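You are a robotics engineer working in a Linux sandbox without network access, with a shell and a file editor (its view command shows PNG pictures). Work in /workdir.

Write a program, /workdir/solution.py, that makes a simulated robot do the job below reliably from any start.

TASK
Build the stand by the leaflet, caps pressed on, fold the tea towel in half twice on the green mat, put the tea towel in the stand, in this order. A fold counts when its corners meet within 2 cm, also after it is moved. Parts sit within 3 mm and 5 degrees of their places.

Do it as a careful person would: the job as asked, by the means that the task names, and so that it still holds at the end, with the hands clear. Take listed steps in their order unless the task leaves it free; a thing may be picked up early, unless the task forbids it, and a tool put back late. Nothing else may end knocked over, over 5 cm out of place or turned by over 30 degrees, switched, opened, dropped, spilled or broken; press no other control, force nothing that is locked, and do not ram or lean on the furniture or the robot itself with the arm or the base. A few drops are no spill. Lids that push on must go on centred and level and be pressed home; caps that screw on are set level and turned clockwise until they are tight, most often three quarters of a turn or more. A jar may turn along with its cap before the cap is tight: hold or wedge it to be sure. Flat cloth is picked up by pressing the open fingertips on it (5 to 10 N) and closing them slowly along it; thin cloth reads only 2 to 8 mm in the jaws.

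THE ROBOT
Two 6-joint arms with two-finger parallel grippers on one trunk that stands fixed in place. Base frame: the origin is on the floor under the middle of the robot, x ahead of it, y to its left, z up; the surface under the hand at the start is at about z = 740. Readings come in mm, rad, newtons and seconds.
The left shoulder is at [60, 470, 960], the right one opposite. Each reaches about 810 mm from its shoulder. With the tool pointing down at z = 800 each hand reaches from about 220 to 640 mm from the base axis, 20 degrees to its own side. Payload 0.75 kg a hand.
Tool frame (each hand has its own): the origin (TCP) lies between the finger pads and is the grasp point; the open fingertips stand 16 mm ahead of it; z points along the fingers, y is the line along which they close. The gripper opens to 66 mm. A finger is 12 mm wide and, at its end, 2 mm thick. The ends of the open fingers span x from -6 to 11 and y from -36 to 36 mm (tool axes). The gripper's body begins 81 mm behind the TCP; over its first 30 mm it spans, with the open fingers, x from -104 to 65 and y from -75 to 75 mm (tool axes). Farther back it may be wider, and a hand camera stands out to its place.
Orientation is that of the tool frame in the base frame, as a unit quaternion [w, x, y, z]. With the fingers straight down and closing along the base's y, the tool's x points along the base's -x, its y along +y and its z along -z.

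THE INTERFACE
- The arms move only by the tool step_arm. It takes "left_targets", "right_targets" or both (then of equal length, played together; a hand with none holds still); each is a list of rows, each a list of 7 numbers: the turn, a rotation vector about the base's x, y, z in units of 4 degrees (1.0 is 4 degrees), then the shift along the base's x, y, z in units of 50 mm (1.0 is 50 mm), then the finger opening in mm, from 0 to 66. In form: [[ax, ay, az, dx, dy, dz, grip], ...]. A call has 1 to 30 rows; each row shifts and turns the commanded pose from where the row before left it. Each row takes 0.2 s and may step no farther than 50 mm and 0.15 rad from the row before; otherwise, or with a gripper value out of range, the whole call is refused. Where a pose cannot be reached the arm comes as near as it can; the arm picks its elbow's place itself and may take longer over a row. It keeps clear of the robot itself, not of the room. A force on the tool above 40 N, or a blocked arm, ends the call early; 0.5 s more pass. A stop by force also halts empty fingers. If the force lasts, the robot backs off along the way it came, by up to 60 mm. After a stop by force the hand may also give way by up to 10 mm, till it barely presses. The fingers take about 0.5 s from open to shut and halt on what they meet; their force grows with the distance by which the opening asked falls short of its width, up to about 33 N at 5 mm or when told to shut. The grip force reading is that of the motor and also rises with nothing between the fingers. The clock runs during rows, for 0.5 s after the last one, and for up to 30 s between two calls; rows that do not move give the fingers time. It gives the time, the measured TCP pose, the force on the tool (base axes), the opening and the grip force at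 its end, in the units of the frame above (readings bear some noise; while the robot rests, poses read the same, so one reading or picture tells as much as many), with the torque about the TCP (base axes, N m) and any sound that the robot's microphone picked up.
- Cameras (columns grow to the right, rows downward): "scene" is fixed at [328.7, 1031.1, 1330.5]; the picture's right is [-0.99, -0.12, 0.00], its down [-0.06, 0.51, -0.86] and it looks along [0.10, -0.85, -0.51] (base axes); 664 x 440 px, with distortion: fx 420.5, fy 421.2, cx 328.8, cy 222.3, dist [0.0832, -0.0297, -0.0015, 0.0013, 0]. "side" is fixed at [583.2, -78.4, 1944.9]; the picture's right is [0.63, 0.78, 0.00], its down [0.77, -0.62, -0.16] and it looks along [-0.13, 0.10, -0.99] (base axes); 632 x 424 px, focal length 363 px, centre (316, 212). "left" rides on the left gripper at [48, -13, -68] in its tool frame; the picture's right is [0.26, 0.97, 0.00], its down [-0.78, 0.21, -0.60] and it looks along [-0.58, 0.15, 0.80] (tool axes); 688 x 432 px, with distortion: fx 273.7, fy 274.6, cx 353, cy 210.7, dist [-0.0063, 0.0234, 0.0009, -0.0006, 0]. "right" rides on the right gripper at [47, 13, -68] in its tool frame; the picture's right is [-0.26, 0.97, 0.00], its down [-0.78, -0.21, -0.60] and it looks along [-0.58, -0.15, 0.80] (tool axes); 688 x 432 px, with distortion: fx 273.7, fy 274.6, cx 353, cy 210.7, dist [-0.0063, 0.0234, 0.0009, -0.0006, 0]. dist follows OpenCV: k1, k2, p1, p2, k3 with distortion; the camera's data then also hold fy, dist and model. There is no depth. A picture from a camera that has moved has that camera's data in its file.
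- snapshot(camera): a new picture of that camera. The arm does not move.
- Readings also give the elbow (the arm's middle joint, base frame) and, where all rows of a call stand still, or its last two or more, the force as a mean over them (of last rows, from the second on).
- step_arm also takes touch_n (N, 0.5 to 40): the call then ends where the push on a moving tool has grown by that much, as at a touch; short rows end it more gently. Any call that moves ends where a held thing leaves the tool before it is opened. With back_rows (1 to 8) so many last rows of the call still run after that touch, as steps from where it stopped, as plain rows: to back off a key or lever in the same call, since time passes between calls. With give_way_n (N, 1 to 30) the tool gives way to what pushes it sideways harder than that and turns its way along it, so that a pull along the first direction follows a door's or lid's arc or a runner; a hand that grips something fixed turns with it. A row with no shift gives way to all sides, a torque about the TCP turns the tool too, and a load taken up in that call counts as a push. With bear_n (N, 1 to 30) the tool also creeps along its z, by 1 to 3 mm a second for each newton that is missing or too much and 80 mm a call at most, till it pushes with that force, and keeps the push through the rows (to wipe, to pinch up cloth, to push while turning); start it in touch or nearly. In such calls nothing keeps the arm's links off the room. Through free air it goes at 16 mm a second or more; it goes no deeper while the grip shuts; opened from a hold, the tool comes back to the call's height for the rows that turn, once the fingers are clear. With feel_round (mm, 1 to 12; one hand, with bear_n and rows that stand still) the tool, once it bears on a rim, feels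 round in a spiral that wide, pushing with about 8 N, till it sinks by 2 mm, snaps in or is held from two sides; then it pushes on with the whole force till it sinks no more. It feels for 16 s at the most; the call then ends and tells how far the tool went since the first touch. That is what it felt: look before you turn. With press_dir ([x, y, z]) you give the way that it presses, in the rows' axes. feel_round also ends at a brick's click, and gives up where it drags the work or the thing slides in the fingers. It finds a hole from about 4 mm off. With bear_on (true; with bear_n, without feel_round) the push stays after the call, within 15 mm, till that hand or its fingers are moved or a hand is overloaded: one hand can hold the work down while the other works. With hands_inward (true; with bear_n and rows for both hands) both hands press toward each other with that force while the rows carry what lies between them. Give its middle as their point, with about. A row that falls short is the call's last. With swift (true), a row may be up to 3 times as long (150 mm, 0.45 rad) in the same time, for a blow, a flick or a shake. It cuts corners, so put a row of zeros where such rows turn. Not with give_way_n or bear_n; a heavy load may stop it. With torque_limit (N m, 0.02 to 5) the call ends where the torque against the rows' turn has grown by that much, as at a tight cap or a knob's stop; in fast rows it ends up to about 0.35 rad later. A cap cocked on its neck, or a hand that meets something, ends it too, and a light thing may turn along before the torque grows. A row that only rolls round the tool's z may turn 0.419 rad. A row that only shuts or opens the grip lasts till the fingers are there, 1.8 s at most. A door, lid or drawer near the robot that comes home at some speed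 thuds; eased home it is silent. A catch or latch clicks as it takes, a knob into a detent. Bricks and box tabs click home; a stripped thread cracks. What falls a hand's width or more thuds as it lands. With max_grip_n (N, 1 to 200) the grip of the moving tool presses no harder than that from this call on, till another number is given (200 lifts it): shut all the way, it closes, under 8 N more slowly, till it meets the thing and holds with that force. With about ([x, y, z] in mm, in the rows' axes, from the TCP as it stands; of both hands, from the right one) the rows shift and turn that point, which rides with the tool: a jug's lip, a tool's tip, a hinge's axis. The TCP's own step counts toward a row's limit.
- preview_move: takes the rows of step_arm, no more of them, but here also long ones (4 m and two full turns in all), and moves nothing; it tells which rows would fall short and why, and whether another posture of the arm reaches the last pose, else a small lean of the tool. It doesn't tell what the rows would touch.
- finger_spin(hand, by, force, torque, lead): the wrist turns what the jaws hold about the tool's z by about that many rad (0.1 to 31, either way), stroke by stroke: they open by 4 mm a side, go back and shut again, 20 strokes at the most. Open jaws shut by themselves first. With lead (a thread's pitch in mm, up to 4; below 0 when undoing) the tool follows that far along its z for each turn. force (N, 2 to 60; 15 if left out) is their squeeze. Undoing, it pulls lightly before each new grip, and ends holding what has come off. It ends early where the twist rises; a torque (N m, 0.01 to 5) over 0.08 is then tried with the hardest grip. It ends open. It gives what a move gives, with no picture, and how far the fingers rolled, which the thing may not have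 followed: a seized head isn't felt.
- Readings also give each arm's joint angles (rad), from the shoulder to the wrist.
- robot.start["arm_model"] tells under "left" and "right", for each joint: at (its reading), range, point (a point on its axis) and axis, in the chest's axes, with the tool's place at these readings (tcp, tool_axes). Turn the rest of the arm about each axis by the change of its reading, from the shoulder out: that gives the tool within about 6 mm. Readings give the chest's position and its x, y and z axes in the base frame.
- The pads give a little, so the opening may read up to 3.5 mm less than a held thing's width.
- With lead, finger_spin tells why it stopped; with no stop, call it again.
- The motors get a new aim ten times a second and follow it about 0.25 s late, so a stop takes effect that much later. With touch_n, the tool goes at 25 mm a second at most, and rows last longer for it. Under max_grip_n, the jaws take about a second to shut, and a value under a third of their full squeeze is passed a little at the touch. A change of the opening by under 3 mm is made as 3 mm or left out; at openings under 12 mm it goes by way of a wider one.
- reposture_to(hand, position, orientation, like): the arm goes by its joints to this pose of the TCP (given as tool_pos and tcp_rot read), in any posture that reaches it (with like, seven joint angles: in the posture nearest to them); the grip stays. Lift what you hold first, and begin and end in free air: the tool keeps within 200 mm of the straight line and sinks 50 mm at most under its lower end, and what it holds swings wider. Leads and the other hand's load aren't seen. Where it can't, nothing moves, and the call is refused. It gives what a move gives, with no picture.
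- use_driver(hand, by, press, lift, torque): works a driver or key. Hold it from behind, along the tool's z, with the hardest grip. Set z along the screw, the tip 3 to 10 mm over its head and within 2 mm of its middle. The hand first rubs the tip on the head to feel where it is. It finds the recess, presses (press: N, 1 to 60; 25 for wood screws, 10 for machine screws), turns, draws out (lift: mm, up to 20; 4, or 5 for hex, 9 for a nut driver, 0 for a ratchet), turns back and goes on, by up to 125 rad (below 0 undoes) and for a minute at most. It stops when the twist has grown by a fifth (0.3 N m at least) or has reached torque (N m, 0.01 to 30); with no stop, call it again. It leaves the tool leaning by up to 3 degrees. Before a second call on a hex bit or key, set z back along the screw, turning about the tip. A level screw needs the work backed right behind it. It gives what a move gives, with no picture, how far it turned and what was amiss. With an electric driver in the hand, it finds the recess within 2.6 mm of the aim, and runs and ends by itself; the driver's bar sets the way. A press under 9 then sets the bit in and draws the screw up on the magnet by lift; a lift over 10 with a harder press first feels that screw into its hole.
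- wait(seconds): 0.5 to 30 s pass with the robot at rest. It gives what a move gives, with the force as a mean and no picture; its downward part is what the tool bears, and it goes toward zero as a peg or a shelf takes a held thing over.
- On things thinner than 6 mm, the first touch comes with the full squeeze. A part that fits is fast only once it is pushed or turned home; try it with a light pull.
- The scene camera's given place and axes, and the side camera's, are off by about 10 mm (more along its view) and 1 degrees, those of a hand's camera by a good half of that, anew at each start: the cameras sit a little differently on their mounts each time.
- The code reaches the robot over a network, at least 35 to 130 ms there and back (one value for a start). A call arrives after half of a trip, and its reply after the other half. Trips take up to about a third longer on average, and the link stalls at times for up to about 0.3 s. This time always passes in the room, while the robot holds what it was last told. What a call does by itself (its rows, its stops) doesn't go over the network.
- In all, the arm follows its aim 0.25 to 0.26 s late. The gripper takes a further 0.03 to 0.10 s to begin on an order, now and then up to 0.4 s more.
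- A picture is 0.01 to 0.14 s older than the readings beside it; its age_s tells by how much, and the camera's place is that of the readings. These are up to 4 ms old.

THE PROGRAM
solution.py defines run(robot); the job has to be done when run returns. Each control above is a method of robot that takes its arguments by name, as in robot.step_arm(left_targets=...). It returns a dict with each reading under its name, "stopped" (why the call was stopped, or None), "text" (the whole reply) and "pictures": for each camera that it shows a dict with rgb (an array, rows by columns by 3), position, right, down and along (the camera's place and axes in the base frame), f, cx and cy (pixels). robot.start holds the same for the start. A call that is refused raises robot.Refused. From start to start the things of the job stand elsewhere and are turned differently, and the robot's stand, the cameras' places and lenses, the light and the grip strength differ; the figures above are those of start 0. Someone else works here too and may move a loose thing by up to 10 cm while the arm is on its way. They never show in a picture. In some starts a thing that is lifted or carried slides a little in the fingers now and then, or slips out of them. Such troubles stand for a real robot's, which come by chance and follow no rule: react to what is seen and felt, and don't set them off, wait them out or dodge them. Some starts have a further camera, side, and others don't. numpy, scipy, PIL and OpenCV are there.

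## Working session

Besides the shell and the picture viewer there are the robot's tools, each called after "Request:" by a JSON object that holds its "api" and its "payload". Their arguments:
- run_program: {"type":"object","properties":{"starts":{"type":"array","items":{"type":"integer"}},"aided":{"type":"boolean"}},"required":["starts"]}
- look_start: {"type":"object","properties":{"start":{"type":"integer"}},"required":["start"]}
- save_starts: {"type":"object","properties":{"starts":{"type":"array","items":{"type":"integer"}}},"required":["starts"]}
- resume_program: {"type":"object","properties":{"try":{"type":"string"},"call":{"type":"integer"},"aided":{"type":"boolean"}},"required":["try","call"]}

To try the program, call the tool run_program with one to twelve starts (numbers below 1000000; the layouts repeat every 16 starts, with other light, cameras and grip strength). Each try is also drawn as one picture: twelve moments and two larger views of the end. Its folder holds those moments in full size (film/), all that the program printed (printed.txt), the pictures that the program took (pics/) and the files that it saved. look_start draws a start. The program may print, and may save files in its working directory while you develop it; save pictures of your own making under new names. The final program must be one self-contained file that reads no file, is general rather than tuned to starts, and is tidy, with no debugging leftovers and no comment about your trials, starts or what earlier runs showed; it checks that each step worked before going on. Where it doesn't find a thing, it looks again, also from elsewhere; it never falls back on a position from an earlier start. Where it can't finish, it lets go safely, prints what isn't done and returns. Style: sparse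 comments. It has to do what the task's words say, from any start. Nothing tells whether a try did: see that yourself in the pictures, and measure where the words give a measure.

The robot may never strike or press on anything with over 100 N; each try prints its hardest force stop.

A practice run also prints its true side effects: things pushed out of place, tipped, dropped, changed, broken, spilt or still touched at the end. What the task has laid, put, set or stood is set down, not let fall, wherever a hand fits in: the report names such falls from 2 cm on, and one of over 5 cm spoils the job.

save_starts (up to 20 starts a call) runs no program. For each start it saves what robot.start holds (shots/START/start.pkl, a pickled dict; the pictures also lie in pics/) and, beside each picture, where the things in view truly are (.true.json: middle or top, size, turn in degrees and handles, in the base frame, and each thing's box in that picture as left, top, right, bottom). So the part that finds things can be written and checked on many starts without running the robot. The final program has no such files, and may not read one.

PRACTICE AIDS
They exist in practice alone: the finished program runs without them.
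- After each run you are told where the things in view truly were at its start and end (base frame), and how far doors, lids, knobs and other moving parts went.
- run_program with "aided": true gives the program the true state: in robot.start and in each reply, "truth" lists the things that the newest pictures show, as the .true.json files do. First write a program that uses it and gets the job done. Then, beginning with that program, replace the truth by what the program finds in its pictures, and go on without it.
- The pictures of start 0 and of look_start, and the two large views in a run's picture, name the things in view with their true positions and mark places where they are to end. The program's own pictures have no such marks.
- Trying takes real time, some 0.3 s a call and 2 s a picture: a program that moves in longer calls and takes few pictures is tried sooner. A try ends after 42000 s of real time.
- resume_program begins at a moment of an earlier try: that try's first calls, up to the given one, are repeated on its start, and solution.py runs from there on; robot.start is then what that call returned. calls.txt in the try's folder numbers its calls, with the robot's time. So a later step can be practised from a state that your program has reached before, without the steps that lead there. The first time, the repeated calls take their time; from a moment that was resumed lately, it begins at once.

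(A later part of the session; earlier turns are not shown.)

```bash
cd /workdir && cat src/f_hand.py src/i_run.py src/h_towel.py
```

```text
# ---------------------------------------------------------------- looking, taking and setting down

CAMERA_TURN = rad(14.5)
CLEAR = TABLE + 145


def leaned(arm, pose, pivot=None, margin=0.1):
    """The pose, leaned away from the shoulder about pivot just enough to be in reach."""
    pivot = pose[:3, 3] if pivot is None else pivot
    axis = toward(arm.natural_heading(pivot) - np.pi / 2)
    for angle in rad(np.arange(0, 60, 2.0)):
        option = frame(pivot, spin(axis * angle)) @ shifted(pose, -pivot)
        if arm.margin(option) > margin or arm.ik(option)[4] < JOINT_LOW[4] + margin:
            return option
    return pose


def view_pose(arm, target, heading, distance, slant=9.0, tilt=0.0):
    """The camera faces heading and sees target slant degrees below its picture's top, tilt degrees off the vertical."""
    pose = tool_pose(target, heading - arm.side * CAMERA_TURN)
    sight = rz(heading) @ ry(np.pi - rad(slant)) @ UP
    pose = shifted(pose, -distance * sight - pose[:3, :3] @ arm.mount[:3, 3])
    pose = frame(target, spin(toward(heading - np.pi / 2) * rad(tilt - slant))) @ shifted(pose, -target)
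    return leaned(arm, pose, target, 0.15)


def tip_pose(point, heading, pitch=0.0):
    """The tool with the lowest corner of its fingertips at point."""
    pose = tool_pose(point, heading, pitch)
    return shifted(pose, -pose[:3, :3] @ [8 * np.tanh(pitch * 8), 0, TIP])


def least_pitch(arm, point, heading, margin=0.12):
    for pitch in rad(np.arange(0, 41, 2.5)):
        if arm.margin(tip_pose(point, heading, pitch)) > margin:
            break
    return pitch


def handy(arm, point, heading):
    """heading or its opposite, whichever suits the wrist; it is biased toward the middle of the table."""
    best = arm.natural_heading(point) - 0.25 * arm.side
    return best + wrap(heading - best, np.pi)


class Hands(Rig):
    """Moves that serve every kind of part."""

    def travel(self, arm, *poses, height=CLEAR, opening=None):
        """Goes to the first pose over the given height, and on through the others."""
        start, end = arm.goal, poses[0]
        over = [leaned(arm, raised(pose, height - pose[2, 3]), margin=0.0) for pose in (start, end) if pose[2, 3] < height - 1]
        if opening is not None and start[2, 3] < height - 1:
            self.move(arm, over.pop(0))
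        arm.grip = arm.grip if opening is None else opening
        self.move(arm, *over, *poses)

    def rest(self, arm):
        self.travel(arm, tool_pose(arm.shoulder + [280, 0, 20], 0))

    def look(self, arm, target, heading, distance, slant=9.0, tilt=9.0, tag=''):
        self.travel(arm, view_pose(arm, target, heading, distance, slant, tilt), opening=OPEN if arm.grip else None)
        return self.shoot(arm, tag)

    def grasp(self, arm, pose, opening):
        """Comes down along the fingers and shuts them; returns the width held."""
        back = -pose[:3, 2]
        self.travel(arm, shifted(pose, 45 * back), shifted(pose, 22 * back), opening=opening)
        self.settle(arm, within=2.5, tries=2)
        self.lower(arm, pose)
        arm.taken = pose
        return self.jaws(arm, 0)

    def lower(self, arm, pose):
        """Comes down to pose, the last of the way by the readings."""
        self.move(arm, raised(pose, 5), speed=50)
        for _ in range(2):
            left = arm.pose[2, 3] - pose[2, 3]
            if left > 1.2:
                self.sink(arm, [raised(arm.goal, -min(left - 0.3, 7))], arm.aim - arm.reading_for(arm.goal), 4.0)

    def let_go(self, arm, by=14.0):
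        self.jaws(arm, min(arm.opening + by, OPEN))
        arm.taken = None
        self.move(arm, leaned(arm, shifted(arm.goal, -30 * arm.goal[:3, 2]), margin=0.0), speed=100)

    def free_hands(self):
        """Puts back what the hands hold and takes them out of the way."""
        for arm in sorted(self.arms, key=lambda arm: arm.taken is not None):
            if arm.taken is not None and self.jaws(arm, 0) > 4:
                self.travel(arm, raised(arm.taken, 20))
                self.lower(arm, arm.taken)
            if arm.grip < 1:
                self.let_go(arm)
            self.rest(arm)

    def sink(self, arm, poses, bias, step):
        """Goes through poses in short rows, with the offset of the aim that home_in has found."""
        rows = []
        for a, b in zip([arm.goal] + poses, poses):
            count = int(norm((b - a)[:3, 3]) / step) + 1
            rows += [arm.reading_for(blend(a, b, (k + 1) / count)) + bias for k in range(count)]
        arm.goal = poses[-1]
        return self.send({arm: rows + rows[-1:]})

    def press(self, arm, forces, floor):
        """Pushes straight down with each force in turn, following what gives way until the tool is down to floor."""
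        bias = arm.aim - arm.reading_for(arm.goal)
        for force in forces:
            arm.goal = frame(at_height(arm.goal[:3, 3], arm.pose[2, 3]), arm.goal[:3, :3])
            if arm.goal[2, 3] < floor:
                break
            q = arm.reading_for(arm.goal)
            aim = q + bias + GIVE * arm.torques(q, -force * UP)
            stopped = self.send({arm: [(arm.aim + aim) / 2, aim, aim]})
            say('   press', force, (arm.pose - arm.goal)[:3, 3], deg(turn_of(arm.pose @ inverse(arm.goal))), arm.force)  #dev
            if stopped:
                break

    def drag(self, arm, start, end, heading):
        """Presses the open fingertips on a spot and pulls it along."""
        pitch = max(least_pitch(arm, spot, heading) for spot in (start, end))
        start, end = tip_pose(start, heading, pitch), tip_pose(end, heading, pitch)
        self.travel(arm, raised(start, 40), raised(start, 12), opening=OPEN)
        self.settle(arm, within=2)
        self.move(arm, raised(start, -3), speed=30)
        self.move_together({arm: [raised(end, -3)]}, speed=40, pressing=True)
        self.move(arm, raised(end, 50), speed=100)


# ---------------------------------------------------------------- the whole job

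class Job(Folder):
    def steps(self):
        steps = [('calibrating the hands', self.prepare), ('making room', self.make_room), ('clearing the base', self.park_board)]
        steps += [(f'part {count + 1} of the stand', functools.partial(self.add, count)) for count in range(len(LEAFLET))]
        steps += [(f'cap {count + 1}', functools.partial(self.add_cap, seat)) for count, seat in enumerate(CAP_SEATS)]
        return steps + [('the first fold', self.fold_lengthwise), ('the second fold', self.fold_across), ('stowing the towel', self.stow)]

    def make_room(self):
        self.survey_stand()
        self.square_towel()
        self.free_hands()

    def attempt(self, step):
        """Runs a step; returns what went wrong, if anything did."""
        try:
            step()
        except (Trouble, self.robot.Refused) as trouble:
            say('TROUBLE', self.calls, trouble, '|', *[f.name for f in traceback.extract_tb(trouble.__traceback__)[1:]]); peek(self, 'trouble')  #dev
            return trouble
        return None

    def work(self, steps):
        for done, (name, step) in enumerate(steps):
            for self.troubled in (False, True, True, True):
                trouble = self.attempt(step)
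                if trouble is None:
                    break
                self.slats, self.caps = [], []
                self.attempt(self.free_hands)
            else:
                print(f'Stopped at {name}: {trouble}. Not done: {", ".join(name for name, _ in steps[done:])}.')
                return
            checkpoint(self, name)  #dev


def run(robot):
    job = Job(robot)
    job.work(job.steps())


# ---------------------------------------------------------------- the towel

P = dict(aside=12, ahead=18, roll=15, force=20, forcer=12, rate=2.6, late=0.5, mu=0.4, outside=7, layer=0.75, tilt=6, drop2=17, slide=4, taut=7, scoop2=64, hem2=57, aside2=12, pitch2=34, pitch2l=28, open2=56, lift2=265, lead2=2, taut2=8)  #dev
PINCH = 48.0
STAND_BOX = [list(itertools.product(np.linspace(-146, 146, 9), (-116, 116), (-12, 0)))]
BUILT_BOX = [list(itertools.product(np.linspace(-146, 146, 9), (-116, 116), (-12, WOOD_TOP)))]
HALF_WIDTH = 68.0


def over(arm, point, heading, pitch=0.0, roll=0.0):
    """The fingertips at point, the hand leaning as far as its reach asks for."""
    point = np.asarray(point, float)
    pose = frame(point, spin(toward(heading) * roll)) @ tip_pose(np.zeros(3), heading, pitch)
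    return leaned(arm, pose, point, 0.12)


def tips(arm):
    return apply(arm.pose, TIP * UP)


class Folder(Builder):
    """Folds the towel and lays it in the stand."""

    def cloth(self, shots):
        box = BUILT_BOX if self.built else STAND_BOX
        return ClothView([shot.without(box, self.stand) for shot in shots], self.mat)

    def look_over_mat(self, places, tag):
        shots = []
        for arm in self.arms:
            shots += [self.look(arm, np.array([x, self.mat[1, 3] + arm.side * 160, CLOTH]), 0, 340, 12, 8, tag) for x in places]
            self.rest(arm)
        return self.cloth(shots)

    def lane(self):
        """The y at which the open towel lies on the mat, clear of the stand."""
        return max(self.mat[1, 3] + np.clip(-self.mat[1, 3], -30, 30), apply(self.stand, STAND_BOX[0])[:, 1].max() + 230)

    def square_towel(self):
        """Slides the open towel until both of its far corners are in reach; returns its pose."""
        for attempt in range(3):
            towel, share = self.look_over_mat((310, 460, 600), 'towel').whole(TOWEL)
            home = frame([self.mat[0, 3] - 42, self.lane(), CLOTH])
            say('TOWEL', towel[:3, 3], float(deg(bearing(towel[:, 0]))), float(share), 'home', home[:3, 3]); peek(self, 'towel')  #dev
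            if share < 0.4:
                raise Trouble('the towel does not lie open')
            spots = {arm: np.array([np.clip((home - towel)[0, 3], -60, 30), arm.side * 130, 0]) for arm in self.arms}
            if attempt == 2 or max(norm(apply(home, spot) - apply(towel, spot)) for spot in spots.values()) < 20:
                return towel
            self.slide(towel, home, spots)

    def pinch_corner(self, arm, towel):
        """Pinches up the far corner on the arm's side; returns the hand's pitch."""
        corner = towel @ frame([TOWEL[0], arm.side * TOWEL[1], 0])
        shot = self.look(arm, apply(corner, [-25, -arm.side * 25, 0]), 0, 210, 13, 12, 'corner')
        corner, share = self.cloth([shot]).corner(corner, arm.side, (50, 50), 40)
        say('CORNER', arm.name, corner[:3, 3], float(deg(bearing(corner[:, 0]))), float(share))  #dev
        if share < 0.6:
            raise Trouble('a corner of the towel is not where it was')
        heading, inward = bearing(corner[:, 0]), -arm.side * corner[:3, 1]
        end = apply(corner, [-P['ahead'], 0, 0]) + (P['aside'] + PINCH) * inward
        pitch = least_pitch(arm, end - 8 * corner[:3, 0], heading)
        end -= 18 * pitch * corner[:3, 0]
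        start = end - (PINCH / 2 - 1) * inward
        self.travel(arm, tip_pose(start + 70 * UP, heading, pitch), tip_pose(start + 9 * UP, heading, pitch), opening=PINCH)
        self.settle(arm, within=2)
        self.move(arm, tip_pose(start - 6 * UP, heading, pitch), speed=30)
        self.move_together({arm: [tip_pose(end - 6 * UP, heading, pitch)]}, speed=12, pressing=True, grips={arm: 0})
        self.jaws(arm, 0, 2)
        say('PINCH', arm.name, float(deg(pitch)), arm.opening, arm.force, (arm.pose - arm.goal)[:3, 3])  #dev
        self.move(arm, tip_pose(end + 14 * UP, heading, pitch), speed=60)
        if arm.opening < 1:
            raise Trouble(f'the {arm.name} hand missed the towel')
        return pitch

    def far_corners(self, edge, legs, reach, tag):
        """The corners at both ends of a far edge as each hand sees them from where it is, and how well."""
        found = [self.cloth([self.shoot(arm, tag)]).corner(edge @ frame([0, arm.side * TOWEL[1], 0]), arm.side, legs, reach, 6)
                 for arm in self.arms]
        corners, shares = np.array([corner[:3, 3] for corner, _ in found]), np.array([share for _, share in found])
        c = peek(self, tag); say('FAR', tag, corners[:, :2].ravel(), shares, *([] if c is None else ['lower', (corners - c[[0, 1]])[:, :2].ravel(), 'top', (corners - c[[3, 2]])[:, :2].ravel()]))  #dev
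        return corners, shares

    def fold_lengthwise(self):
        """Lifts the towel by its far corners, lays half of it toward the robot and the other half back over it."""
        towel = self.square_towel()
        pitches = {arm: self.pinch_corner(arm, towel) for arm in self.arms}
        span, length = norm((self.left.goal - self.right.goal)[:2, 3]), 2 * TOWEL[0] - P['ahead']
        edge = frame([self.mat[0, 3] - 12, self.lane() - 10, CLOTH])

        def both(*stops):
            """Each stop: where the held edge is, from where it is to end, its height and the added pitch and roll."""
            return {arm: [over(arm, apply(edge, [x - P['ahead'], arm.side * span / 2, height]), bearing(edge[:, 0]),
                               min(pitch + rad(lean), rad(38)), arm.side * rad(roll)) for x, height, lean, roll in stops]
                    for arm, pitch in pitches.items()}

        lift = both((95, length, 35, 0))
        self.move_together({arm: [shifted(arm.goal, [-40, 0, 120])] + lift[arm] for arm in self.arms}, speed=120)
        for _ in range(8):
            span += 8
            self.move_together(both((95, length, 35, 0)))
            reached = (tips(self.left) - tips(self.right))[1]
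            if span - reached > 4:
                break
        span = reached
        say('span', span, self.left.opening, self.right.opening); peek(self, 'hang')  #dev
        self.move_together(both((75, length - 70, 30, 0), (-20, 145, 15, 0), (-104, 140, 5, 0)), speed=80)
        edge = shifted(edge, [-8, 12, 0])
        stops = (-80, 80, 25, 0), (-35, 44, 35, 0)
        for look in range(4):
            self.move_together(both(*stops), speed=80)
            expected = apply(edge, [[0, TOWEL[1], 0], [0, -TOWEL[1], 0]])
            corners, shares = self.far_corners(edge, (16, 30), 16 if look and shares.min() > 0.45 else 40, 'edge')
            corners = np.where(shares[:, None] > 0.45, corners, expected + 6 * edge[:3, 0])
            edge = frame(corners.mean(0), rz(bearing(corners[0] - corners[1]) - np.pi / 2))
            if look and shares.min() > 0.45:
                break
            stops = (-10, 28, 28, 0),
        self.move_together(both((0, 24, 5, P['roll']), (1, 8, 0, P['roll'] / 2)), speed=60)
        self.move_together(both((1, -2, 0, 0)), speed=30)
        span += 54
        self.move_together(both((1, -2, 0, 0)), speed=20, pressing=True, grips=dict.fromkeys(self.arms, PINCH))
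        say('released', edge[:2, 3], float(deg(bearing(edge[:, 0]))), *[(arm.pose - arm.goal)[:3, 3] for arm in self.arms])  #dev
        self.move_together({arm: [raised(arm.pose, 15), leaned(arm, raised(arm.goal, 130))] for arm in self.arms}, speed=80)
        peek(self, 'laid1')  #dev
        self.strip = edge @ frame([-HALF_WIDTH, 0, 0])
        self.free_hands()

    def slide(self, start, end, spots):
        """Presses the fingertips on spots of the towel, {arm: spot}, and takes it, taut, from one level pose to another."""
        middle = np.mean(list(spots.values()), axis=0)

        def poses(height, *shares):
            return {arm: [over(arm, apply(blend(start, end, share), spot + P['taut'] * (share > 0) * unit(spot - middle)) + height * UP, 0)
                          for share in shares] for arm, spot in spots.items()}

        for arm in spots:
            self.travel(arm, *poses(45, 0)[arm], *poses(14, 0)[arm], opening=0)
        self.move_together(poses(2, 0), speed=30)
        self.move_together(poses(2, 0.05, 0.25, 0.5, 0.75, 1), speed=50, push=dict.fromkeys(spots, -P['slide'] * UP))
        say('   slide', *[tips(arm) - apply(end, spot) for arm, spot in spots.items()], float(norm(tips(self.left) - tips(self.right))))  #dev
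        for arm in spots:
            arm.goal = arm.pose
        self.move_together({arm: [raised(arm.pose, 15), leaned(arm, raised(arm.pose, 70))] for arm in spots}, speed=80)
        for arm in spots:
            self.rest(arm)

    def measure_end(self, arm, guess):
        """The end of the folded towel near guess, with x pointing out of it, and half its width."""
        for _ in range(2):
            spot = apply(guess, [-15, 0, 0])
            view = self.cloth([self.look(arm, spot, arm.natural_heading(spot), 230, 13, 12, 'end')])
            found = [view.corner(guess @ frame([0, side * HALF_WIDTH, 0]), side, (45, 45), 45, 18) for side in (1, -1)]
            (first, second), share = (corner[:3, 3] for corner, _ in found), min(share for _, share in found)
            say('END', arm.name, first, second, float(norm(first - second)), float(deg(bearing(first - second))) - 90, float(share)); peek(self, 'end')  #dev
            if share > 0.5 and abs(norm(first - second) / 2 - HALF_WIDTH) < 12:
                return frame((first + second) / 2, rz(bearing(first - second) - np.pi / 2)), norm(first - second) / 2
        raise Trouble('an end of the towel is not where it was')

    def scoop(self, hands, inward, opening, layers):
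        """Gathers all layers at an edge: one finger pins them and the other sweeps in along the mat.

        hands is {arm: (spot on the edge, heading, pitch, force)}.
        """
        def poses(widths, height=0.0):
            tilts = [spin(np.cross(inward, UP) * min(np.arctan2(P['layer'] * layers, width), rad(P['tilt']))) for width in widths]
            return {arm: [frame(spot + (opening - width - P['outside']) * inward + (height - 1) * UP, tilt)
                          @ tip_pose(width / 2 * inward, heading, pitch) for width, tilt in zip(widths, tilts)]
                    for arm, (spot, heading, pitch, _) in hands.items()}

        for arm in hands:
            self.travel(arm, leaned(arm, *poses([opening], 50)[arm], margin=0), *poses([opening], 25)[arm], opening=opening)
        self.move_together(poses([opening], 9), speed=60)
        self.settle(*hands, within=2)
        self.move_together(poses([opening]), speed=30)
        self.move_together(poses([opening] * 3), speed=0, push={arm: -hand[3] * UP for arm, hand in hands.items()})
        say('   on end', *[np.r_[tips(arm) - apply(arm.goal, TIP * UP), deg(turn_of(arm.pose @ inverse(arm.goal)) @ np.cross(inward, UP))] for arm in hands])  #dev
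        widths = np.linspace(opening, 0, int(opening / P['rate']) + 1)[1:]
        shares = np.interp(opening - widths, [16, 30], [1, P['late']])
        self.move_together(poses(widths), speed=0, grips=dict.fromkeys(hands, 0),
                           push={arm: np.outer(shares, hand[3] * (P['mu'] * inward - UP)) for arm, hand in hands.items()})
        self.send({arm: [arm.aim] * 2 for arm in hands})
        say('SCOOP', *[np.r_[arm.opening, arm.force, tips(arm) - apply(arm.goal, TIP * UP)] for arm in hands]); peek(self, 'scooped')  #dev
        self.move_together(poses([0], 15), speed=60)
        say('   lifted', *[arm.opening for arm in hands])  #dev
        for arm in hands:
            if arm.opening < 1:
                raise Trouble(f'the {arm.name} hand missed the towel')

    def fold_across(self):
        """Turns the strip until both hands can take one end, and lays that end on the other.

        Returns the open end, with x pointing out of it, and the side on which the corners lie.
        """
        side = 1 if self.mat[1, 3] > -45 else -1
        lead, rear = self.arms[::side]
        turned = frame([self.mat[0, 3] - 6, 8 if side > 0 else -20, CLOTH], rz(side * rad(46)))
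        self.slide(self.strip, turned, {arm: np.array([0, arm.side * 145, 0]) for arm in self.arms})
        peek(self, 'turned')  #dev
        near, half = self.measure_end(lead, turned @ frame([0, side * TOWEL[1], 0], rz(side * np.pi / 2)))
        near = near @ HALF_TURN
        pitches = {lead: rad(P['pitch2l']), rear: rad(P['pitch2'])}
        hem, aside = P['hem2'], half - P['aside2']

        def heading(arm, at):
            return bearing(at[:, 0]) - arm.side * np.pi / 2

        def both(at, *stops):
            """Each stop: where the held end is from at, and its height."""
            return {arm: [over(arm, apply(at, [x - hem, arm.side * (aside + (P['lead2'] if arm is lead else P['taut2'])), height]),
                               heading(arm, at), pitches[arm]) for x, height in stops] for arm in self.arms}

        self.scoop({arm: (apply(near, [0, arm.side * aside, 0]), heading(arm, near), pitch, P['force'] if arm is lead else P['forcer'])
                    for arm, pitch in pitches.items()},
                   near[:3, 0], P['scoop2'], 2)
        self.move_together(both(near, (2 * hem, 120), (hem - 5, P['lift2'] + 28 - hem)), speed=100)
        c = peek(self, 'lifted'); k = [0, 3] if side > 0 else [1, 2]; say('GRIP', apply(inverse(near), c[k]) - apply(inverse(near), tips(lead)))  #dev
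        if norm(c[k[0]] - c[k[1]]) > 60: raise Trouble('one layer')  #dev
        far = near @ frame([187, 0, 0])
        self.move_together(both(far, (hem - 193, 206 - hem)), speed=80)
        for stops in ((hem - 148, 178 - hem),), ((-55, 78), (-35, 48)):
            self.move_together(both(far, *stops), speed=80)
            view = self.cloth([self.shoot(arm, 'far') for arm in self.arms])
            corner, share = view.corner(far @ frame([0, side * half, 0]), side, (100, 25), 45)
            c = peek(self, 'far'); say('FAR', corner[:3, 3], float(deg(bearing(corner[:, 0]) - bearing(near[:, 0]))), float(share), apply(inverse(near), corner[:3, 3]))  #dev
            if share > 0.45:
                far = corner @ frame([0, -side * half, 0])
        self.move_together(both(far, (-4, 26), (0, P['drop2'])), speed=60)
        say('   pinned', *[np.r_[apply(inverse(far), tips(arm)), deg(np.arcsin(arm.pose[2, 1]))] for arm in self.arms]); peek(self, 'laid')  #dev
        self.follow(both(far, *[(-x, P['drop2']) for x in np.linspace(0, P['open2'] / 2, 8)[1:]]), speed=0, grips=dict.fromkeys(self.arms, P['open2']))
        self.send({arm: [arm.aim] * 2 for arm in self.arms})
        for arm in self.arms: self.shoot(arm, 'open')  #dev
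        peek(self, 'half')  #dev
        self.move_together(both(far, (hem - 5, P['drop2'])), speed=40)
        for arm in self.arms: self.shoot(arm, 'open')  #dev
        peek(self, 'opened')  #dev
        self.move_together({arm: [raised(arm.pose, 15), leaned(arm, shifted(arm.goal, -110 * arm.goal[:3, 2]))] for arm in self.arms}, speed=80)
        for arm in self.arms:
            self.rest(arm)
        c = peek(self, 'fold2'); say('FOLD2', *([] if c is None else [apply(inverse(corner), c).round().tolist()]))  #dev
        self.open_end, self.corner_side = far, side

    def stow(self):
        pass
```

```bash
cd /workdir && cat src/g_build.py
```

```text
# ---------------------------------------------------------------- building the stand

MIDDLE = np.array([430.0, 0.0, CLOTH])
SWAP = np.array([350.0, 0.0, CLOTH])
ACROSS = rz(np.pi / 2)
LEAFLET = [(LONG, frame([0, -DOWEL_Y, 0])), (LONG, frame([0, DOWEL_Y, 0])),
           (SHORT, frame([DOWEL_X, 0, 11], ACROSS)), (SHORT, frame([-DOWEL_X, 0, 11], ACROSS)),
           (LONG, frame([0, -DOWEL_Y, 22])), (LONG, frame([0, DOWEL_Y, 22])),
           (SHORT, frame([DOWEL_X, 0, 33], ACROSS)), (SHORT, frame([-DOWEL_X, 0, 33], ACROSS)),
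           (BOARD, frame([DOWEL_X, 0, 44], ACROSS))]
CAP_SEATS = np.array([[-DOWEL_X, y, SLATS_TOP + CAP_HEIGHT / 2] for y in (-DOWEL_Y, DOWEL_Y)])
CARRY = {'left': TABLE + 50, 'right': BASE + WOOD_TOP + 22}
LEFT_VIEWS = ((300, 420, 5), (410, 330, 5), (520, 430, 5), (640, 350, 12), (750, 400, 25))
RIGHT_VIEWS = ((330, -430, 5), (500, -380, 5))
LEFT_SIDE, RIGHT_SIDE, BOTH_SIDES = ((200, 60), (900, 780)), ((180, -780), (820, -100)), ((180, -780), (900, 780))
PECKS = np.array([[0, 0, 0], [0, 0, 0], [0, 2, 0], [0, -2, 0], [-2, 0, 0], [2, 0, 0]])


def spine(bar, pose):
    return apply(pose, np.linspace(*bar.holes, 40)[2:-2])


class Builder(Hands):
    """Puts the stand together. The left hand passes the parts to the right one by laying them on the towel."""

    def __init__(self, robot):
        super().__init__(robot)
        self.mat = self.stand = self.board = None
        self.slats, self.caps, self.built, self.capped = [], [], [], []
        self.troubled = False
        self.trials = []  #dev

    def prepare(self):
        shots = []
        for arm in self.arms:
            self.resync(arm, tool_pose(arm.shoulder + [260, 0, 40], 0))
        for arm in self.arms:
            for pose in calibration_poses(arm, MIDDLE):
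                self.move(arm, pose)
                shots.append(self.shoot(arm, 'cal'))
            self.rest(arm)
        if calibrate(self.arms, shots, MIDDLE) > 1:
            raise Trouble('the hand cameras could not be calibrated')
        self.mat = find_mat(shots)

    def survey(self, arm, views):
        return [self.look(arm, np.array([x, y, TRAY]), 0, 370, 10, tilt, 'survey') for x, y, tilt in views]

    def survey_parts(self):
        """Finds the loose slats and caps; after a trouble they may lie anywhere."""
        shots, region = self.survey(self.left, LEFT_VIEWS), BOTH_SIDES if self.troubled else LEFT_SIDE
        for arm, views in zip(self.arms, ((), RIGHT_VIEWS)) if self.troubled else ():
            shots += self.survey(arm, [(x, arm.side * 130, 8) for x in (600, 450, 300)] + list(views))
            self.rest(arm)
        fitted = [apply(spot, points) for bar, spot in self.built for points in bar.shape.corners]
        shots = [shot.without(fitted + [seat + points for seat in CAP_SEATS for points in CAP], self.stand) for shot in shots]
        self.slats, self.caps = find_slats(shots, *region), find_caps(shots, *region)
        say('SLATS', *['%s(%d,%d,%d)%.2f' % (bar.name[0], *pose[:3, 3], merit) for bar, pose, merit in self.slats], np.array(self.caps).ravel())  #dev

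    def nearer_arm(self, spot):
        return self.left if spot[1] > -20 else self.right

    def survey_stand(self):
        shots = self.survey(self.right, RIGHT_VIEWS)
        pose, reds = find_stand(shots, self.mat, SLAT_HEIGHT * (len(self.built) // 2), *RIGHT_SIDE)
        if reds < 0.3:
            raise Trouble('the base of the stand was not found')
        self.stand = pose
        return shots

    def stand_shape(self):
        corners = [apply(spot, block) for bar, spot in self.built for block in bar.shape.blocks]
        return stand_shape([(pair.min(0), pair.max(0)) for pair in corners] + [(seat - 11, seat + 11) for seat in self.capped])

    def measure_stand(self, bar=None, held=None):
        """Brings the stand's pose up to date from two close views."""
        for _ in range(2):
            ahead = bearing(self.stand[:, 0])
            shots = [self.look(self.right, apply(self.stand, spot), ahead + turn, 270, 12, tilt, 'stand')
                     for spot, turn, tilt in (([-100, 60, 0], -0.2, 16), ([100, -60, 0], 1.5, 18))]
            if bar:
                shots = [shot.without(bar.shape.corners, shot.tool @ held) for shot in shots]
            shape = self.stand_shape()
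            pose = search(shape, self.stand, shots, np.array([6, 6, 0, 0, 0, 2]))
            pose, support = fit(shape, pose, shots, np.array([3, 3, 1, 0.1, 0.1, 1]))
            say('STAND', pose[:3, 3], float(deg(bearing(pose[:, 0]))), support, 'moved', (inverse(self.stand) @ pose)[:3, 3], deg(turn_of(inverse(self.stand) @ pose)))  #dev
            keep('stand', self.calls, pose, len(self.built))  #dev
            if support > 0.6:
                self.stand = pose
                return shots
            self.survey_stand()
        raise Trouble('the stand was not found')

    def check_stand(self, bar, held):
        """One more look at the stand, with the hand turned as it is for a long slat."""
        shot = self.look(self.right, apply(self.stand, [-100, 60, 0]), bearing(self.stand[:, 0]) - 0.2, 230, 12, 16, 'check')
        shot = shot.without(bar.shape.corners, shot.tool @ held)
        pose, support = fit(self.stand_shape(), self.stand, [shot], np.array([1, 1, 0.1, 0.05, 0.05, 0.3]))
        say('   check', support, (inverse(self.stand) @ pose)[:3, 3])  #dev
        if support < 0.5 or norm((pose - self.stand)[:2, 3]) > 2:
            self.measure_stand(bar, held)
        elif bar is LONG:
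            self.stand = pose

    def measure(self, arm, bar, guess):
        """The pose of the bar that lies nearest to guess."""
        for _ in range(3):
            centre, shots = apply(guess, [0, 0, SLAT_HEIGHT]), []
            for distance, tilt in ((190, 9), (250, 20)):
                shots.append(self.look(arm, centre, handy(arm, centre, bearing(guess[:, 1])), distance, tilt=tilt, tag='bar'))
                if bar is BOARD:
                    found = [find_board(shots[-1], guess)]
                else:
                    found = [slat[1:] for slat in find_slats(shots, centre[:2] - 220, centre[:2] + 220) if slat[0] is bar]
                found = [option for option in found if norm(option[0][:2, 3] - centre[:2]) < 130]
                pose, merit = min(found or [(guess, 0)], key=lambda option: norm(option[0][:2, 3] - centre[:2]))
                say('BAR', bar.name, pose[:3, 3], float(deg(bearing(pose[:, 0]))), float(merit), len(found))  #dev
                if merit > (0.55 if bar is BOARD else 0.7):
                    break
            if merit < 0.45:
                break
            if norm(pose[:2, 3] - centre[:2]) < 20:
                return pose
            guess = pose
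        raise Trouble(f'a {bar.name} is not where it was')

    def take(self, arm, bar, pose):
        """Grips a bar in its middle; returns its pose in the hand."""
        tips = apply(pose, [0, 0, SIGN_TOP - 22 if bar is BOARD else 3.5])
        grip = tool_pose(tips + TIP * UP, handy(arm, tips, bearing(pose[:, 0])))
        grip = leaned(arm, grip, tips, margin=0.03)
        grip = raised(grip, 6 * np.abs(grip[2, :2]).sum())
        width = self.grasp(arm, grip, 22 if bar is BOARD else 32)
        say('TAKE', arm.name, bar.name, width, (inverse(arm.pose) @ pose)[:3, 3], deg(np.arcsin(grip[2, :2])))  #dev
        if abs(width - (7 if bar is BOARD else 17)) > 2.5:
            self.let_go(arm)
            raise Trouble(f'the {arm.name} hand missed a {bar.name}')
        return squared(inverse(arm.pose) @ pose)

    def put(self, arm, held, pose, height, *by_way_of):
        """Sets the held thing down at pose, carrying it at the given height."""
        tool = pose @ inverse(held)
        self.travel(arm, *by_way_of, raised(tool, height - pose[2, 3]), raised(tool, 20), height=height + (tool - pose)[2, 3])
        self.lower(arm, tool)
        self.let_go(arm)

    def lay_on_swap(self, arm, held):
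        pose = frame(SWAP, rz(0 if held[0, 0] < 0 else np.pi))
        level = CARRY[arm.name] + held[2, 3]
        self.put(arm, held, pose, CARRY[arm.name], frame([410, 0.8 * arm.goal[1, 3], level], arm.goal[:3, :3]))
        return pose

    def park_board(self):
        """Takes the price board out between the dowels to a bare spot of the table."""
        arm, shots = self.right, self.survey_stand()
        pose = self.measure(arm, BOARD, self.stand @ frame(axes=ACROSS) if self.board is None else self.board)
        footprint = [[x, y, 0] for x in range(-120, 121, 10) for y in (-20, 0, 20)]
        spots = [raised(self.stand @ frame([x, y, 0]), TABLE - BASE) for x, y in ((0, -190), (40, -190), (80, -190), (0, -170))]
        spot = max(spots, key=lambda spot: min(share_of(WOOD, apply(spot, footprint), shots), 0.95))
        held = self.take(arm, BOARD, pose)
        spot = spot if held[0, 0] < 0 else spot @ HALF_TURN
        between = np.abs(apply(inverse(self.stand) @ pose, BOARD.holes)[:, 0]).max() < 70
        height = BASE + 12 if between else CARRY[arm.name]
        try:
            self.put(arm, held, spot, height, frame(at_height(spot[:3, 3], height + held[2, 3]), arm.goal[:3, :3]))
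        finally:
            level = BASE if apply(inverse(self.stand), arm.goal[:3, 3])[1] > -113 else TABLE
            self.board = frame(at_height(arm.goal[:3, 3], level), rz(bearing((arm.goal @ held)[:, 0])))
        self.measure_stand()

    def bring_near(self, arm, bar, pose):
        """Drags a slat that lies beyond a good grip toward the robot, as far as the table is bare."""
        centre = apply(pose, [0, 0, SLAT_HEIGHT])
        heading = arm.natural_heading(centre)
        heading += wrap(bearing(pose[:, 1]) - heading, np.pi)
        ahead = toward(heading)
        shot = self.look(arm, centre - 125 * ahead, heading, 260, 4, 4, 'lane')
        lanes = [spine(bar, shifted(pose, -step * ahead - SLAT_HEIGHT * UP)) for step in range(25, 130, 5)]
        by = -max(10 + 5 * np.cumprod([share_of(WOOD, lane, [shot]) > 0.9 for lane in lanes]).sum(), 20) * ahead
        say('DRAG', centre, by)  #dev
        self.drag(arm, centre + 2 * ahead, centre + 2 * ahead + by, heading)
        return shifted(pose, by)

    def pass_slat(self, bar):
        """Lays a slat of that kind where the right hand takes it: a stray one first, else the nearest."""
        if not any(slat[0] is bar for slat in self.slats):
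            self.survey_parts()
        ranks = {k: (merit < 0.75, pose[1, 3] > 130, norm(pose[:2, 3] - self.left.shoulder[:2]))
                 for k, (kind, pose, merit) in enumerate(self.slats) if kind is bar}
        if not ranks:
            raise Trouble(f'no {bar.name} was found')
        pose = self.slats.pop(min(ranks, key=ranks.get))[1]
        if norm(pose[:2, 3] - SWAP[:2]) < 30:
            return pose
        arm = self.nearer_arm(pose[:3, 3])
        pose = self.measure(arm, bar, pose)
        for _ in range(3):
            grip = leaned(arm, tool_pose(pose[:3, 3] + TIP * UP, bearing(pose[:, 0])), pose[:3, 3], margin=0.03)
            if abs(grip[2, 1]) < np.sin(rad(13)):
                break
            pose = self.measure(arm, bar, self.bring_near(arm, bar, pose))
        pose = self.lay_on_swap(arm, self.take(arm, bar, pose))
        self.rest(arm)
        return pose

    def take_to_mount(self, bar, guess):
        """The right hand takes a bar; returns its exact pose in the hand and the pivot that the camera reads for it."""
        arm = self.right
        pose = self.measure(arm, bar, guess)
        if pose[:3, 0] @ guess[:3, 0] < 0:
            pose = pose @ HALF_TURN
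        held = self.take(arm, bar, pose)
        shot = self.shoot(arm, 'ref')
        pose, support = fit(bar.shape, shot.tool @ held, [shot], np.array([0.01, 1, 0.1, 0.1, 0.1, 0.5]))
        held = inverse(shot.tool) @ pose
        say('HELD', held[:3, 3], float(deg(wrap(bearing(held[:, 0]), np.pi))), deg(held[2, :2]), support)  #dev
        if support < 0.3:
            raise Trouble(f'a {bar.name} does not lie in the hand as it should')
        return held, pivot_in_hand(shot, bar, held)

    def wiggle(self, arm, held, depth, bias):
        """Sinks by depth while the ends of the held bar wander, so that each hole passes over its dowel."""
        start, rows = arm.goal, []
        for k in range(1, 41):
            wrist = frame(-HAND * UP, spin(held[:3, 1] * rad(0.65) * np.sin(np.pi * k / 10))) @ frame(HAND * UP)
            swing = held @ frame(axes=rz(rad(1.3) * np.sin(np.pi * k / 4))) @ inverse(held)
            rows.append(arm.reading_for(raised(start, -depth * k / 40) @ wrist @ swing) + bias)
        arm.goal = raised(start, -depth)
        return self.send({arm: rows})

    def mount(self, bar, spot, held, zero):
        """Threads the held bar on its dowels, the taller one first, and lowers it; False if it is still in the hand."""
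        arm, ends = self.right, bar.holes * [1, 1, 0]
        tool = self.stand @ spot @ inverse(held)
        if bar is not BOARD and tool[:3, 0] @ toward(handy(arm, tool[:3, 3], heading_of(tool))) > 0:
            spot = spot @ HALF_TURN
        tops = np.where(apply(spot, ends)[:, 0] > 0, WOOD_TOP, RED_TOP)

        def pivot(tag):
            return pivot_in_hand(self.shoot(arm, tag), bar, held) - zero

        def heights(angle):
            return apply(inverse(self.stand) @ arm.pose @ pivoted(held, angle), ends)[:, 2]

        self.check_stand(bar, held)
        place = self.stand @ shifted(spot, PECKS[self.misses % len(PECKS)])
        aim = raised(place, tops.max() - spot[2, 3]) @ inverse(held)
        self.travel(arm, raised(aim, 20), height=aim[2, 3] + 20)
        bias, angle = self.home_in(arm, raised(aim, 6), within=0.55), pivot('hover')
        seat = raised(arm.goal, (place @ inverse(held) - arm.goal)[2, 3])
        at = (apply(inverse(self.stand) @ arm.pose @ held, ends) - apply(spot, ends))[:, :2].ravel()  #dev
        if abs(angle) > rad(0.8 if bar is BOARD else 0.5):
            say('SLID')  #dev
            self.move(arm, raised(aim, 30))
            return False
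        for top in np.unique(tops)[::-1]:
            stopped = self.wiggle(arm, held, heights(angle)[tops == top].max() - top + 6, bias)
            if not stopped and heights(angle).min() > top - 4.5 and bar is not LONG:
                self.press(arm, [6, 10], aim[2, 3] - 4)
            angle = pivot('engaged')
            say('PECK', bar.name, self.misses, heights(angle) - tops, float(deg(angle)), at, (apply(inverse(self.stand) @ arm.pose @ held, ends) - apply(spot, ends))[:, :2].ravel(), arm.force)  #dev
            if stopped or heights(angle)[tops == top].max() > top - 2:
                self.misses += 1
                self.move(arm, raised(arm.goal, aim[2, 3] + 35 - arm.goal[2, 3]), speed=60)
                if arm.force[2] > -5.5 or abs(pivot('lifted')) < rad(6):
                    return False
                self.move(arm, raised(aim, -6), speed=60)
                break
        else:
            self.sink(arm, [raised(seat, -2)], bias, 3.0)
            if heights(angle).mean() > spot[2, 3] + 2:
                self.press(arm, [6, 10], seat[2, 3] + 1)
        say('SEAT', heights(0) - spot[2, 3], arm.force, (inverse(self.stand @ spot) @ arm.pose @ held)[:3, 3])  #dev
        seated = heights(0).mean() < spot[2, 3] + 4
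        self.let_go(arm)
        if not seated:
            raise Trouble(f'a {bar.name} sticks on its dowels')
        return True

    def add(self, count):
        """Puts on the part that the leaflet has after so many others."""
        bar, spot = LEAFLET[count]
        if len(self.built) == count:
            self.misses = 0
            guess = self.board if bar is BOARD else self.pass_slat(bar)
            for _ in range(10):
                held, zero = self.take_to_mount(bar, guess)
                if self.mount(bar, spot, held, zero):
                    break
                if bar is BOARD:
                    self.put(self.right, held, self.right.taken @ held, CARRY['right'])
                else:
                    guess = self.lay_on_swap(self.right, held)
                self.measure_stand()
            else:
                raise Trouble(f'a {bar.name} does not go on its dowels')
            self.built.append((bar, spot))
        share = share_of(bar.colour, spine(bar, self.stand @ spot), self.measure_stand())
        say('BUILT', len(self.built), float(share), 'call', self.calls)  #dev
        if share < 0.3:
            self.built.pop()
            raise Trouble(f'a {bar.name} is not in its place')

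    def measure_cap(self, arm, spot):
        for _ in range(3):
            heading = arm.natural_heading(spot)
            shots = [self.look(arm, spot, heading, 160, 14, 12, 'cap')]
            found = find_caps(shots, spot[:2] - 130, spot[:2] + 130)
            if not found:
                break
            aimed, spot = spot, min(found, key=lambda cap: norm(cap - spot))
            if norm(aimed - spot) < 25:
                shots.append(self.look(arm, spot, heading - arm.side * 0.5, 190, 14, 38, 'cap'))
                pose, overlap = cap_pose(shots, spot)
                say('CAP', pose[:3, 3], pose[:3, 2], overlap)  #dev
                if overlap > 0.8:
                    return pose
        raise Trouble('a cap is not where it was')

    def take_cap(self, arm, pose, grip):
        width = self.grasp(arm, grip, 38)
        say('TAKE cap', width, (inverse(arm.pose) @ pose)[:3, 3], deg(np.arcsin(grip[2, :2])))  #dev
        if not 19 < width < 25:
            self.let_go(arm)
            raise Trouble(f'the {arm.name} hand missed a cap')
        held = inverse(arm.pose) @ pose
        held[1, 3] = 0
        return held

    def take_upright_cap(self, arm, pose):
        tips = pose[:3, 3] - 4.5 * UP
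        grip = leaned(arm, tool_pose(tips + TIP * UP, arm.natural_heading(tips)), pose[:3, 3] + 3 * UP, margin=0.03)
        return self.take_cap(arm, frame(pose[:3, 3], rz(heading_of(grip))), grip)

    def turn_cap(self, arm, pose):
        """Takes a cap that is not upright with the hand leaning one way and sets it down leaning the other."""
        centre, head = pose[:3, 3], pose[:3, 2]
        heading = bearing(head) if head[2] > -0.9 else arm.natural_heading(centre)
        way = np.sign(toward(heading) @ toward(handy(arm, centre, heading)))
        grip = tool_pose(centre, handy(arm, centre, heading), -way * rad(33))
        grip = leaned(arm, shifted(grip, -9 * grip[:3, 2]), centre, margin=0.03)
        held = self.take_cap(arm, pose, grip)
        tool = tool_pose(SWAP, arm.natural_heading(SWAP) * 0.5, way * rad(35))
        place = frame(SWAP + 13 * UP, (tool @ held)[:3, :3])
        say('TURN', place[:3, 2])  #dev
        self.put(arm, held, place, TABLE + 55)
        return place[:3, 3]

    def pass_cap(self):
        """Stands a cap where the right hand takes it."""
        if not self.caps:
            self.survey_parts()
        if not self.caps:
            raise Trouble('no cap was found')
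        self.caps.sort(key=lambda spot: (spot[1] > 130, norm(spot - self.left.shoulder)))
        spot = self.caps.pop(0)
        arm = self.nearer_arm(spot)
        for _ in range(4):
            pose = self.measure_cap(arm, spot)
            if pose[2, 2] > 0.9:
                break
            spot = self.turn_cap(arm, pose)
        else:
            raise Trouble('a cap does not stand upright')
        if norm(pose[:2, 3] - SWAP[:2]) > 35:
            held = self.take_upright_cap(arm, pose)
            pose = frame(SWAP + CAP_HEIGHT / 2 * UP, rz(arm.natural_heading(SWAP)))
            self.put(arm, held, pose, CARRY[arm.name] + 5)
        self.rest(arm)
        return pose[:3, 3]

    def set_cap(self, seat):
        """Fetches a cap and pushes it onto its dowel as far as the grip allows."""
        arm = self.right
        held = self.take_upright_cap(arm, self.measure_cap(arm, self.pass_cap()))
        for again in (False, True):
            if again:
                self.measure_stand()
            top = apply(self.stand, at_height(seat, RED_TOP))
            heading = arm.natural_heading(top)
            shot = self.look(arm, top, heading, 125, 14, 10, 'stub')
            stub, overlap = match(STUB, frame(top), [shot], [red_near(shot, top - 5 * UP, 12)], [2, 2, 0, 0])
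            if overlap > 0.7:
                break
        cap = shot.tool @ held
        seen, covers = match(CAP, cap, [shot], [red_near(shot, cap[:3, 3], 15)], [1, 1, 0, 0])
        say('STUB', stub[:3, 3] - top, overlap, 'in hand', (inverse(cap) @ seen)[:3, 3], covers)  #dev
        if overlap < 0.7 or covers < 0.8 or norm((seen - cap)[:3, 3]) > 1.6:
            raise Trouble('a cap or its dowel is not where it was')
        aim = frame(stub[:3, 3] + CAP_HEIGHT / 2 * UP, rz(heading - arm.side * CAMERA_TURN)) @ inverse(held)
        self.move(arm, raised(aim, 22))
        bias = self.home_in(arm, raised(aim, 4), within=0.3)
        self.sink(arm, [raised(arm.goal, -4)], bias, 1.0)
        say('   touch', (arm.pose - aim)[:3, 3], arm.force)  #dev
        self.press(arm, [3, 5, 7, 10, 14, 18, 22, 26], aim[2, 3] - (RED_TOP - SLATS_TOP) + 1)
        self.press(arm, [2], 0)
        self.let_go(arm)

    def cap_on(self, seat):
        """The middle of the cap on that seat's dowel, if there is one."""
        try:
            centre = self.measure_cap(self.right, apply(self.stand, seat))[:3, 3]
        except Trouble:
            return None
        say('CAPPED', centre - apply(self.stand, seat))  #dev
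        return centre if norm(centre - apply(self.stand, seat)) < 18 else None

    def add_cap(self, seat):
        arm = self.right
        if not self.troubled or self.cap_on(seat) is None:
            self.set_cap(seat)
        centre = self.cap_on(seat)
        if centre is None:
            raise Trouble('a cap did not stay on its dowel')
        above = tool_pose(centre + (CAP_HEIGHT / 2 + TIP) * UP, arm.natural_heading(centre))
        self.travel(arm, raised(above, 40), raised(above, 14), opening=0)
        self.settle(arm, within=1.5, tries=3)
        self.move(arm, above, speed=30)
        self.press(arm, [5, 12, 20, 26, 30], 0)
        proud = apply(inverse(self.stand) @ arm.pose, TIP * UP)[2] - SLATS_TOP - CAP_HEIGHT
        say('PROUD', proud)  #dev
        self.move(arm, raised(arm.pose, 40), speed=60)
        self.jaws(arm, OPEN)
        if proud > 2:
            raise Trouble('a cap is not home')
        self.capped.append(seat)
        self.measure_stand()
```

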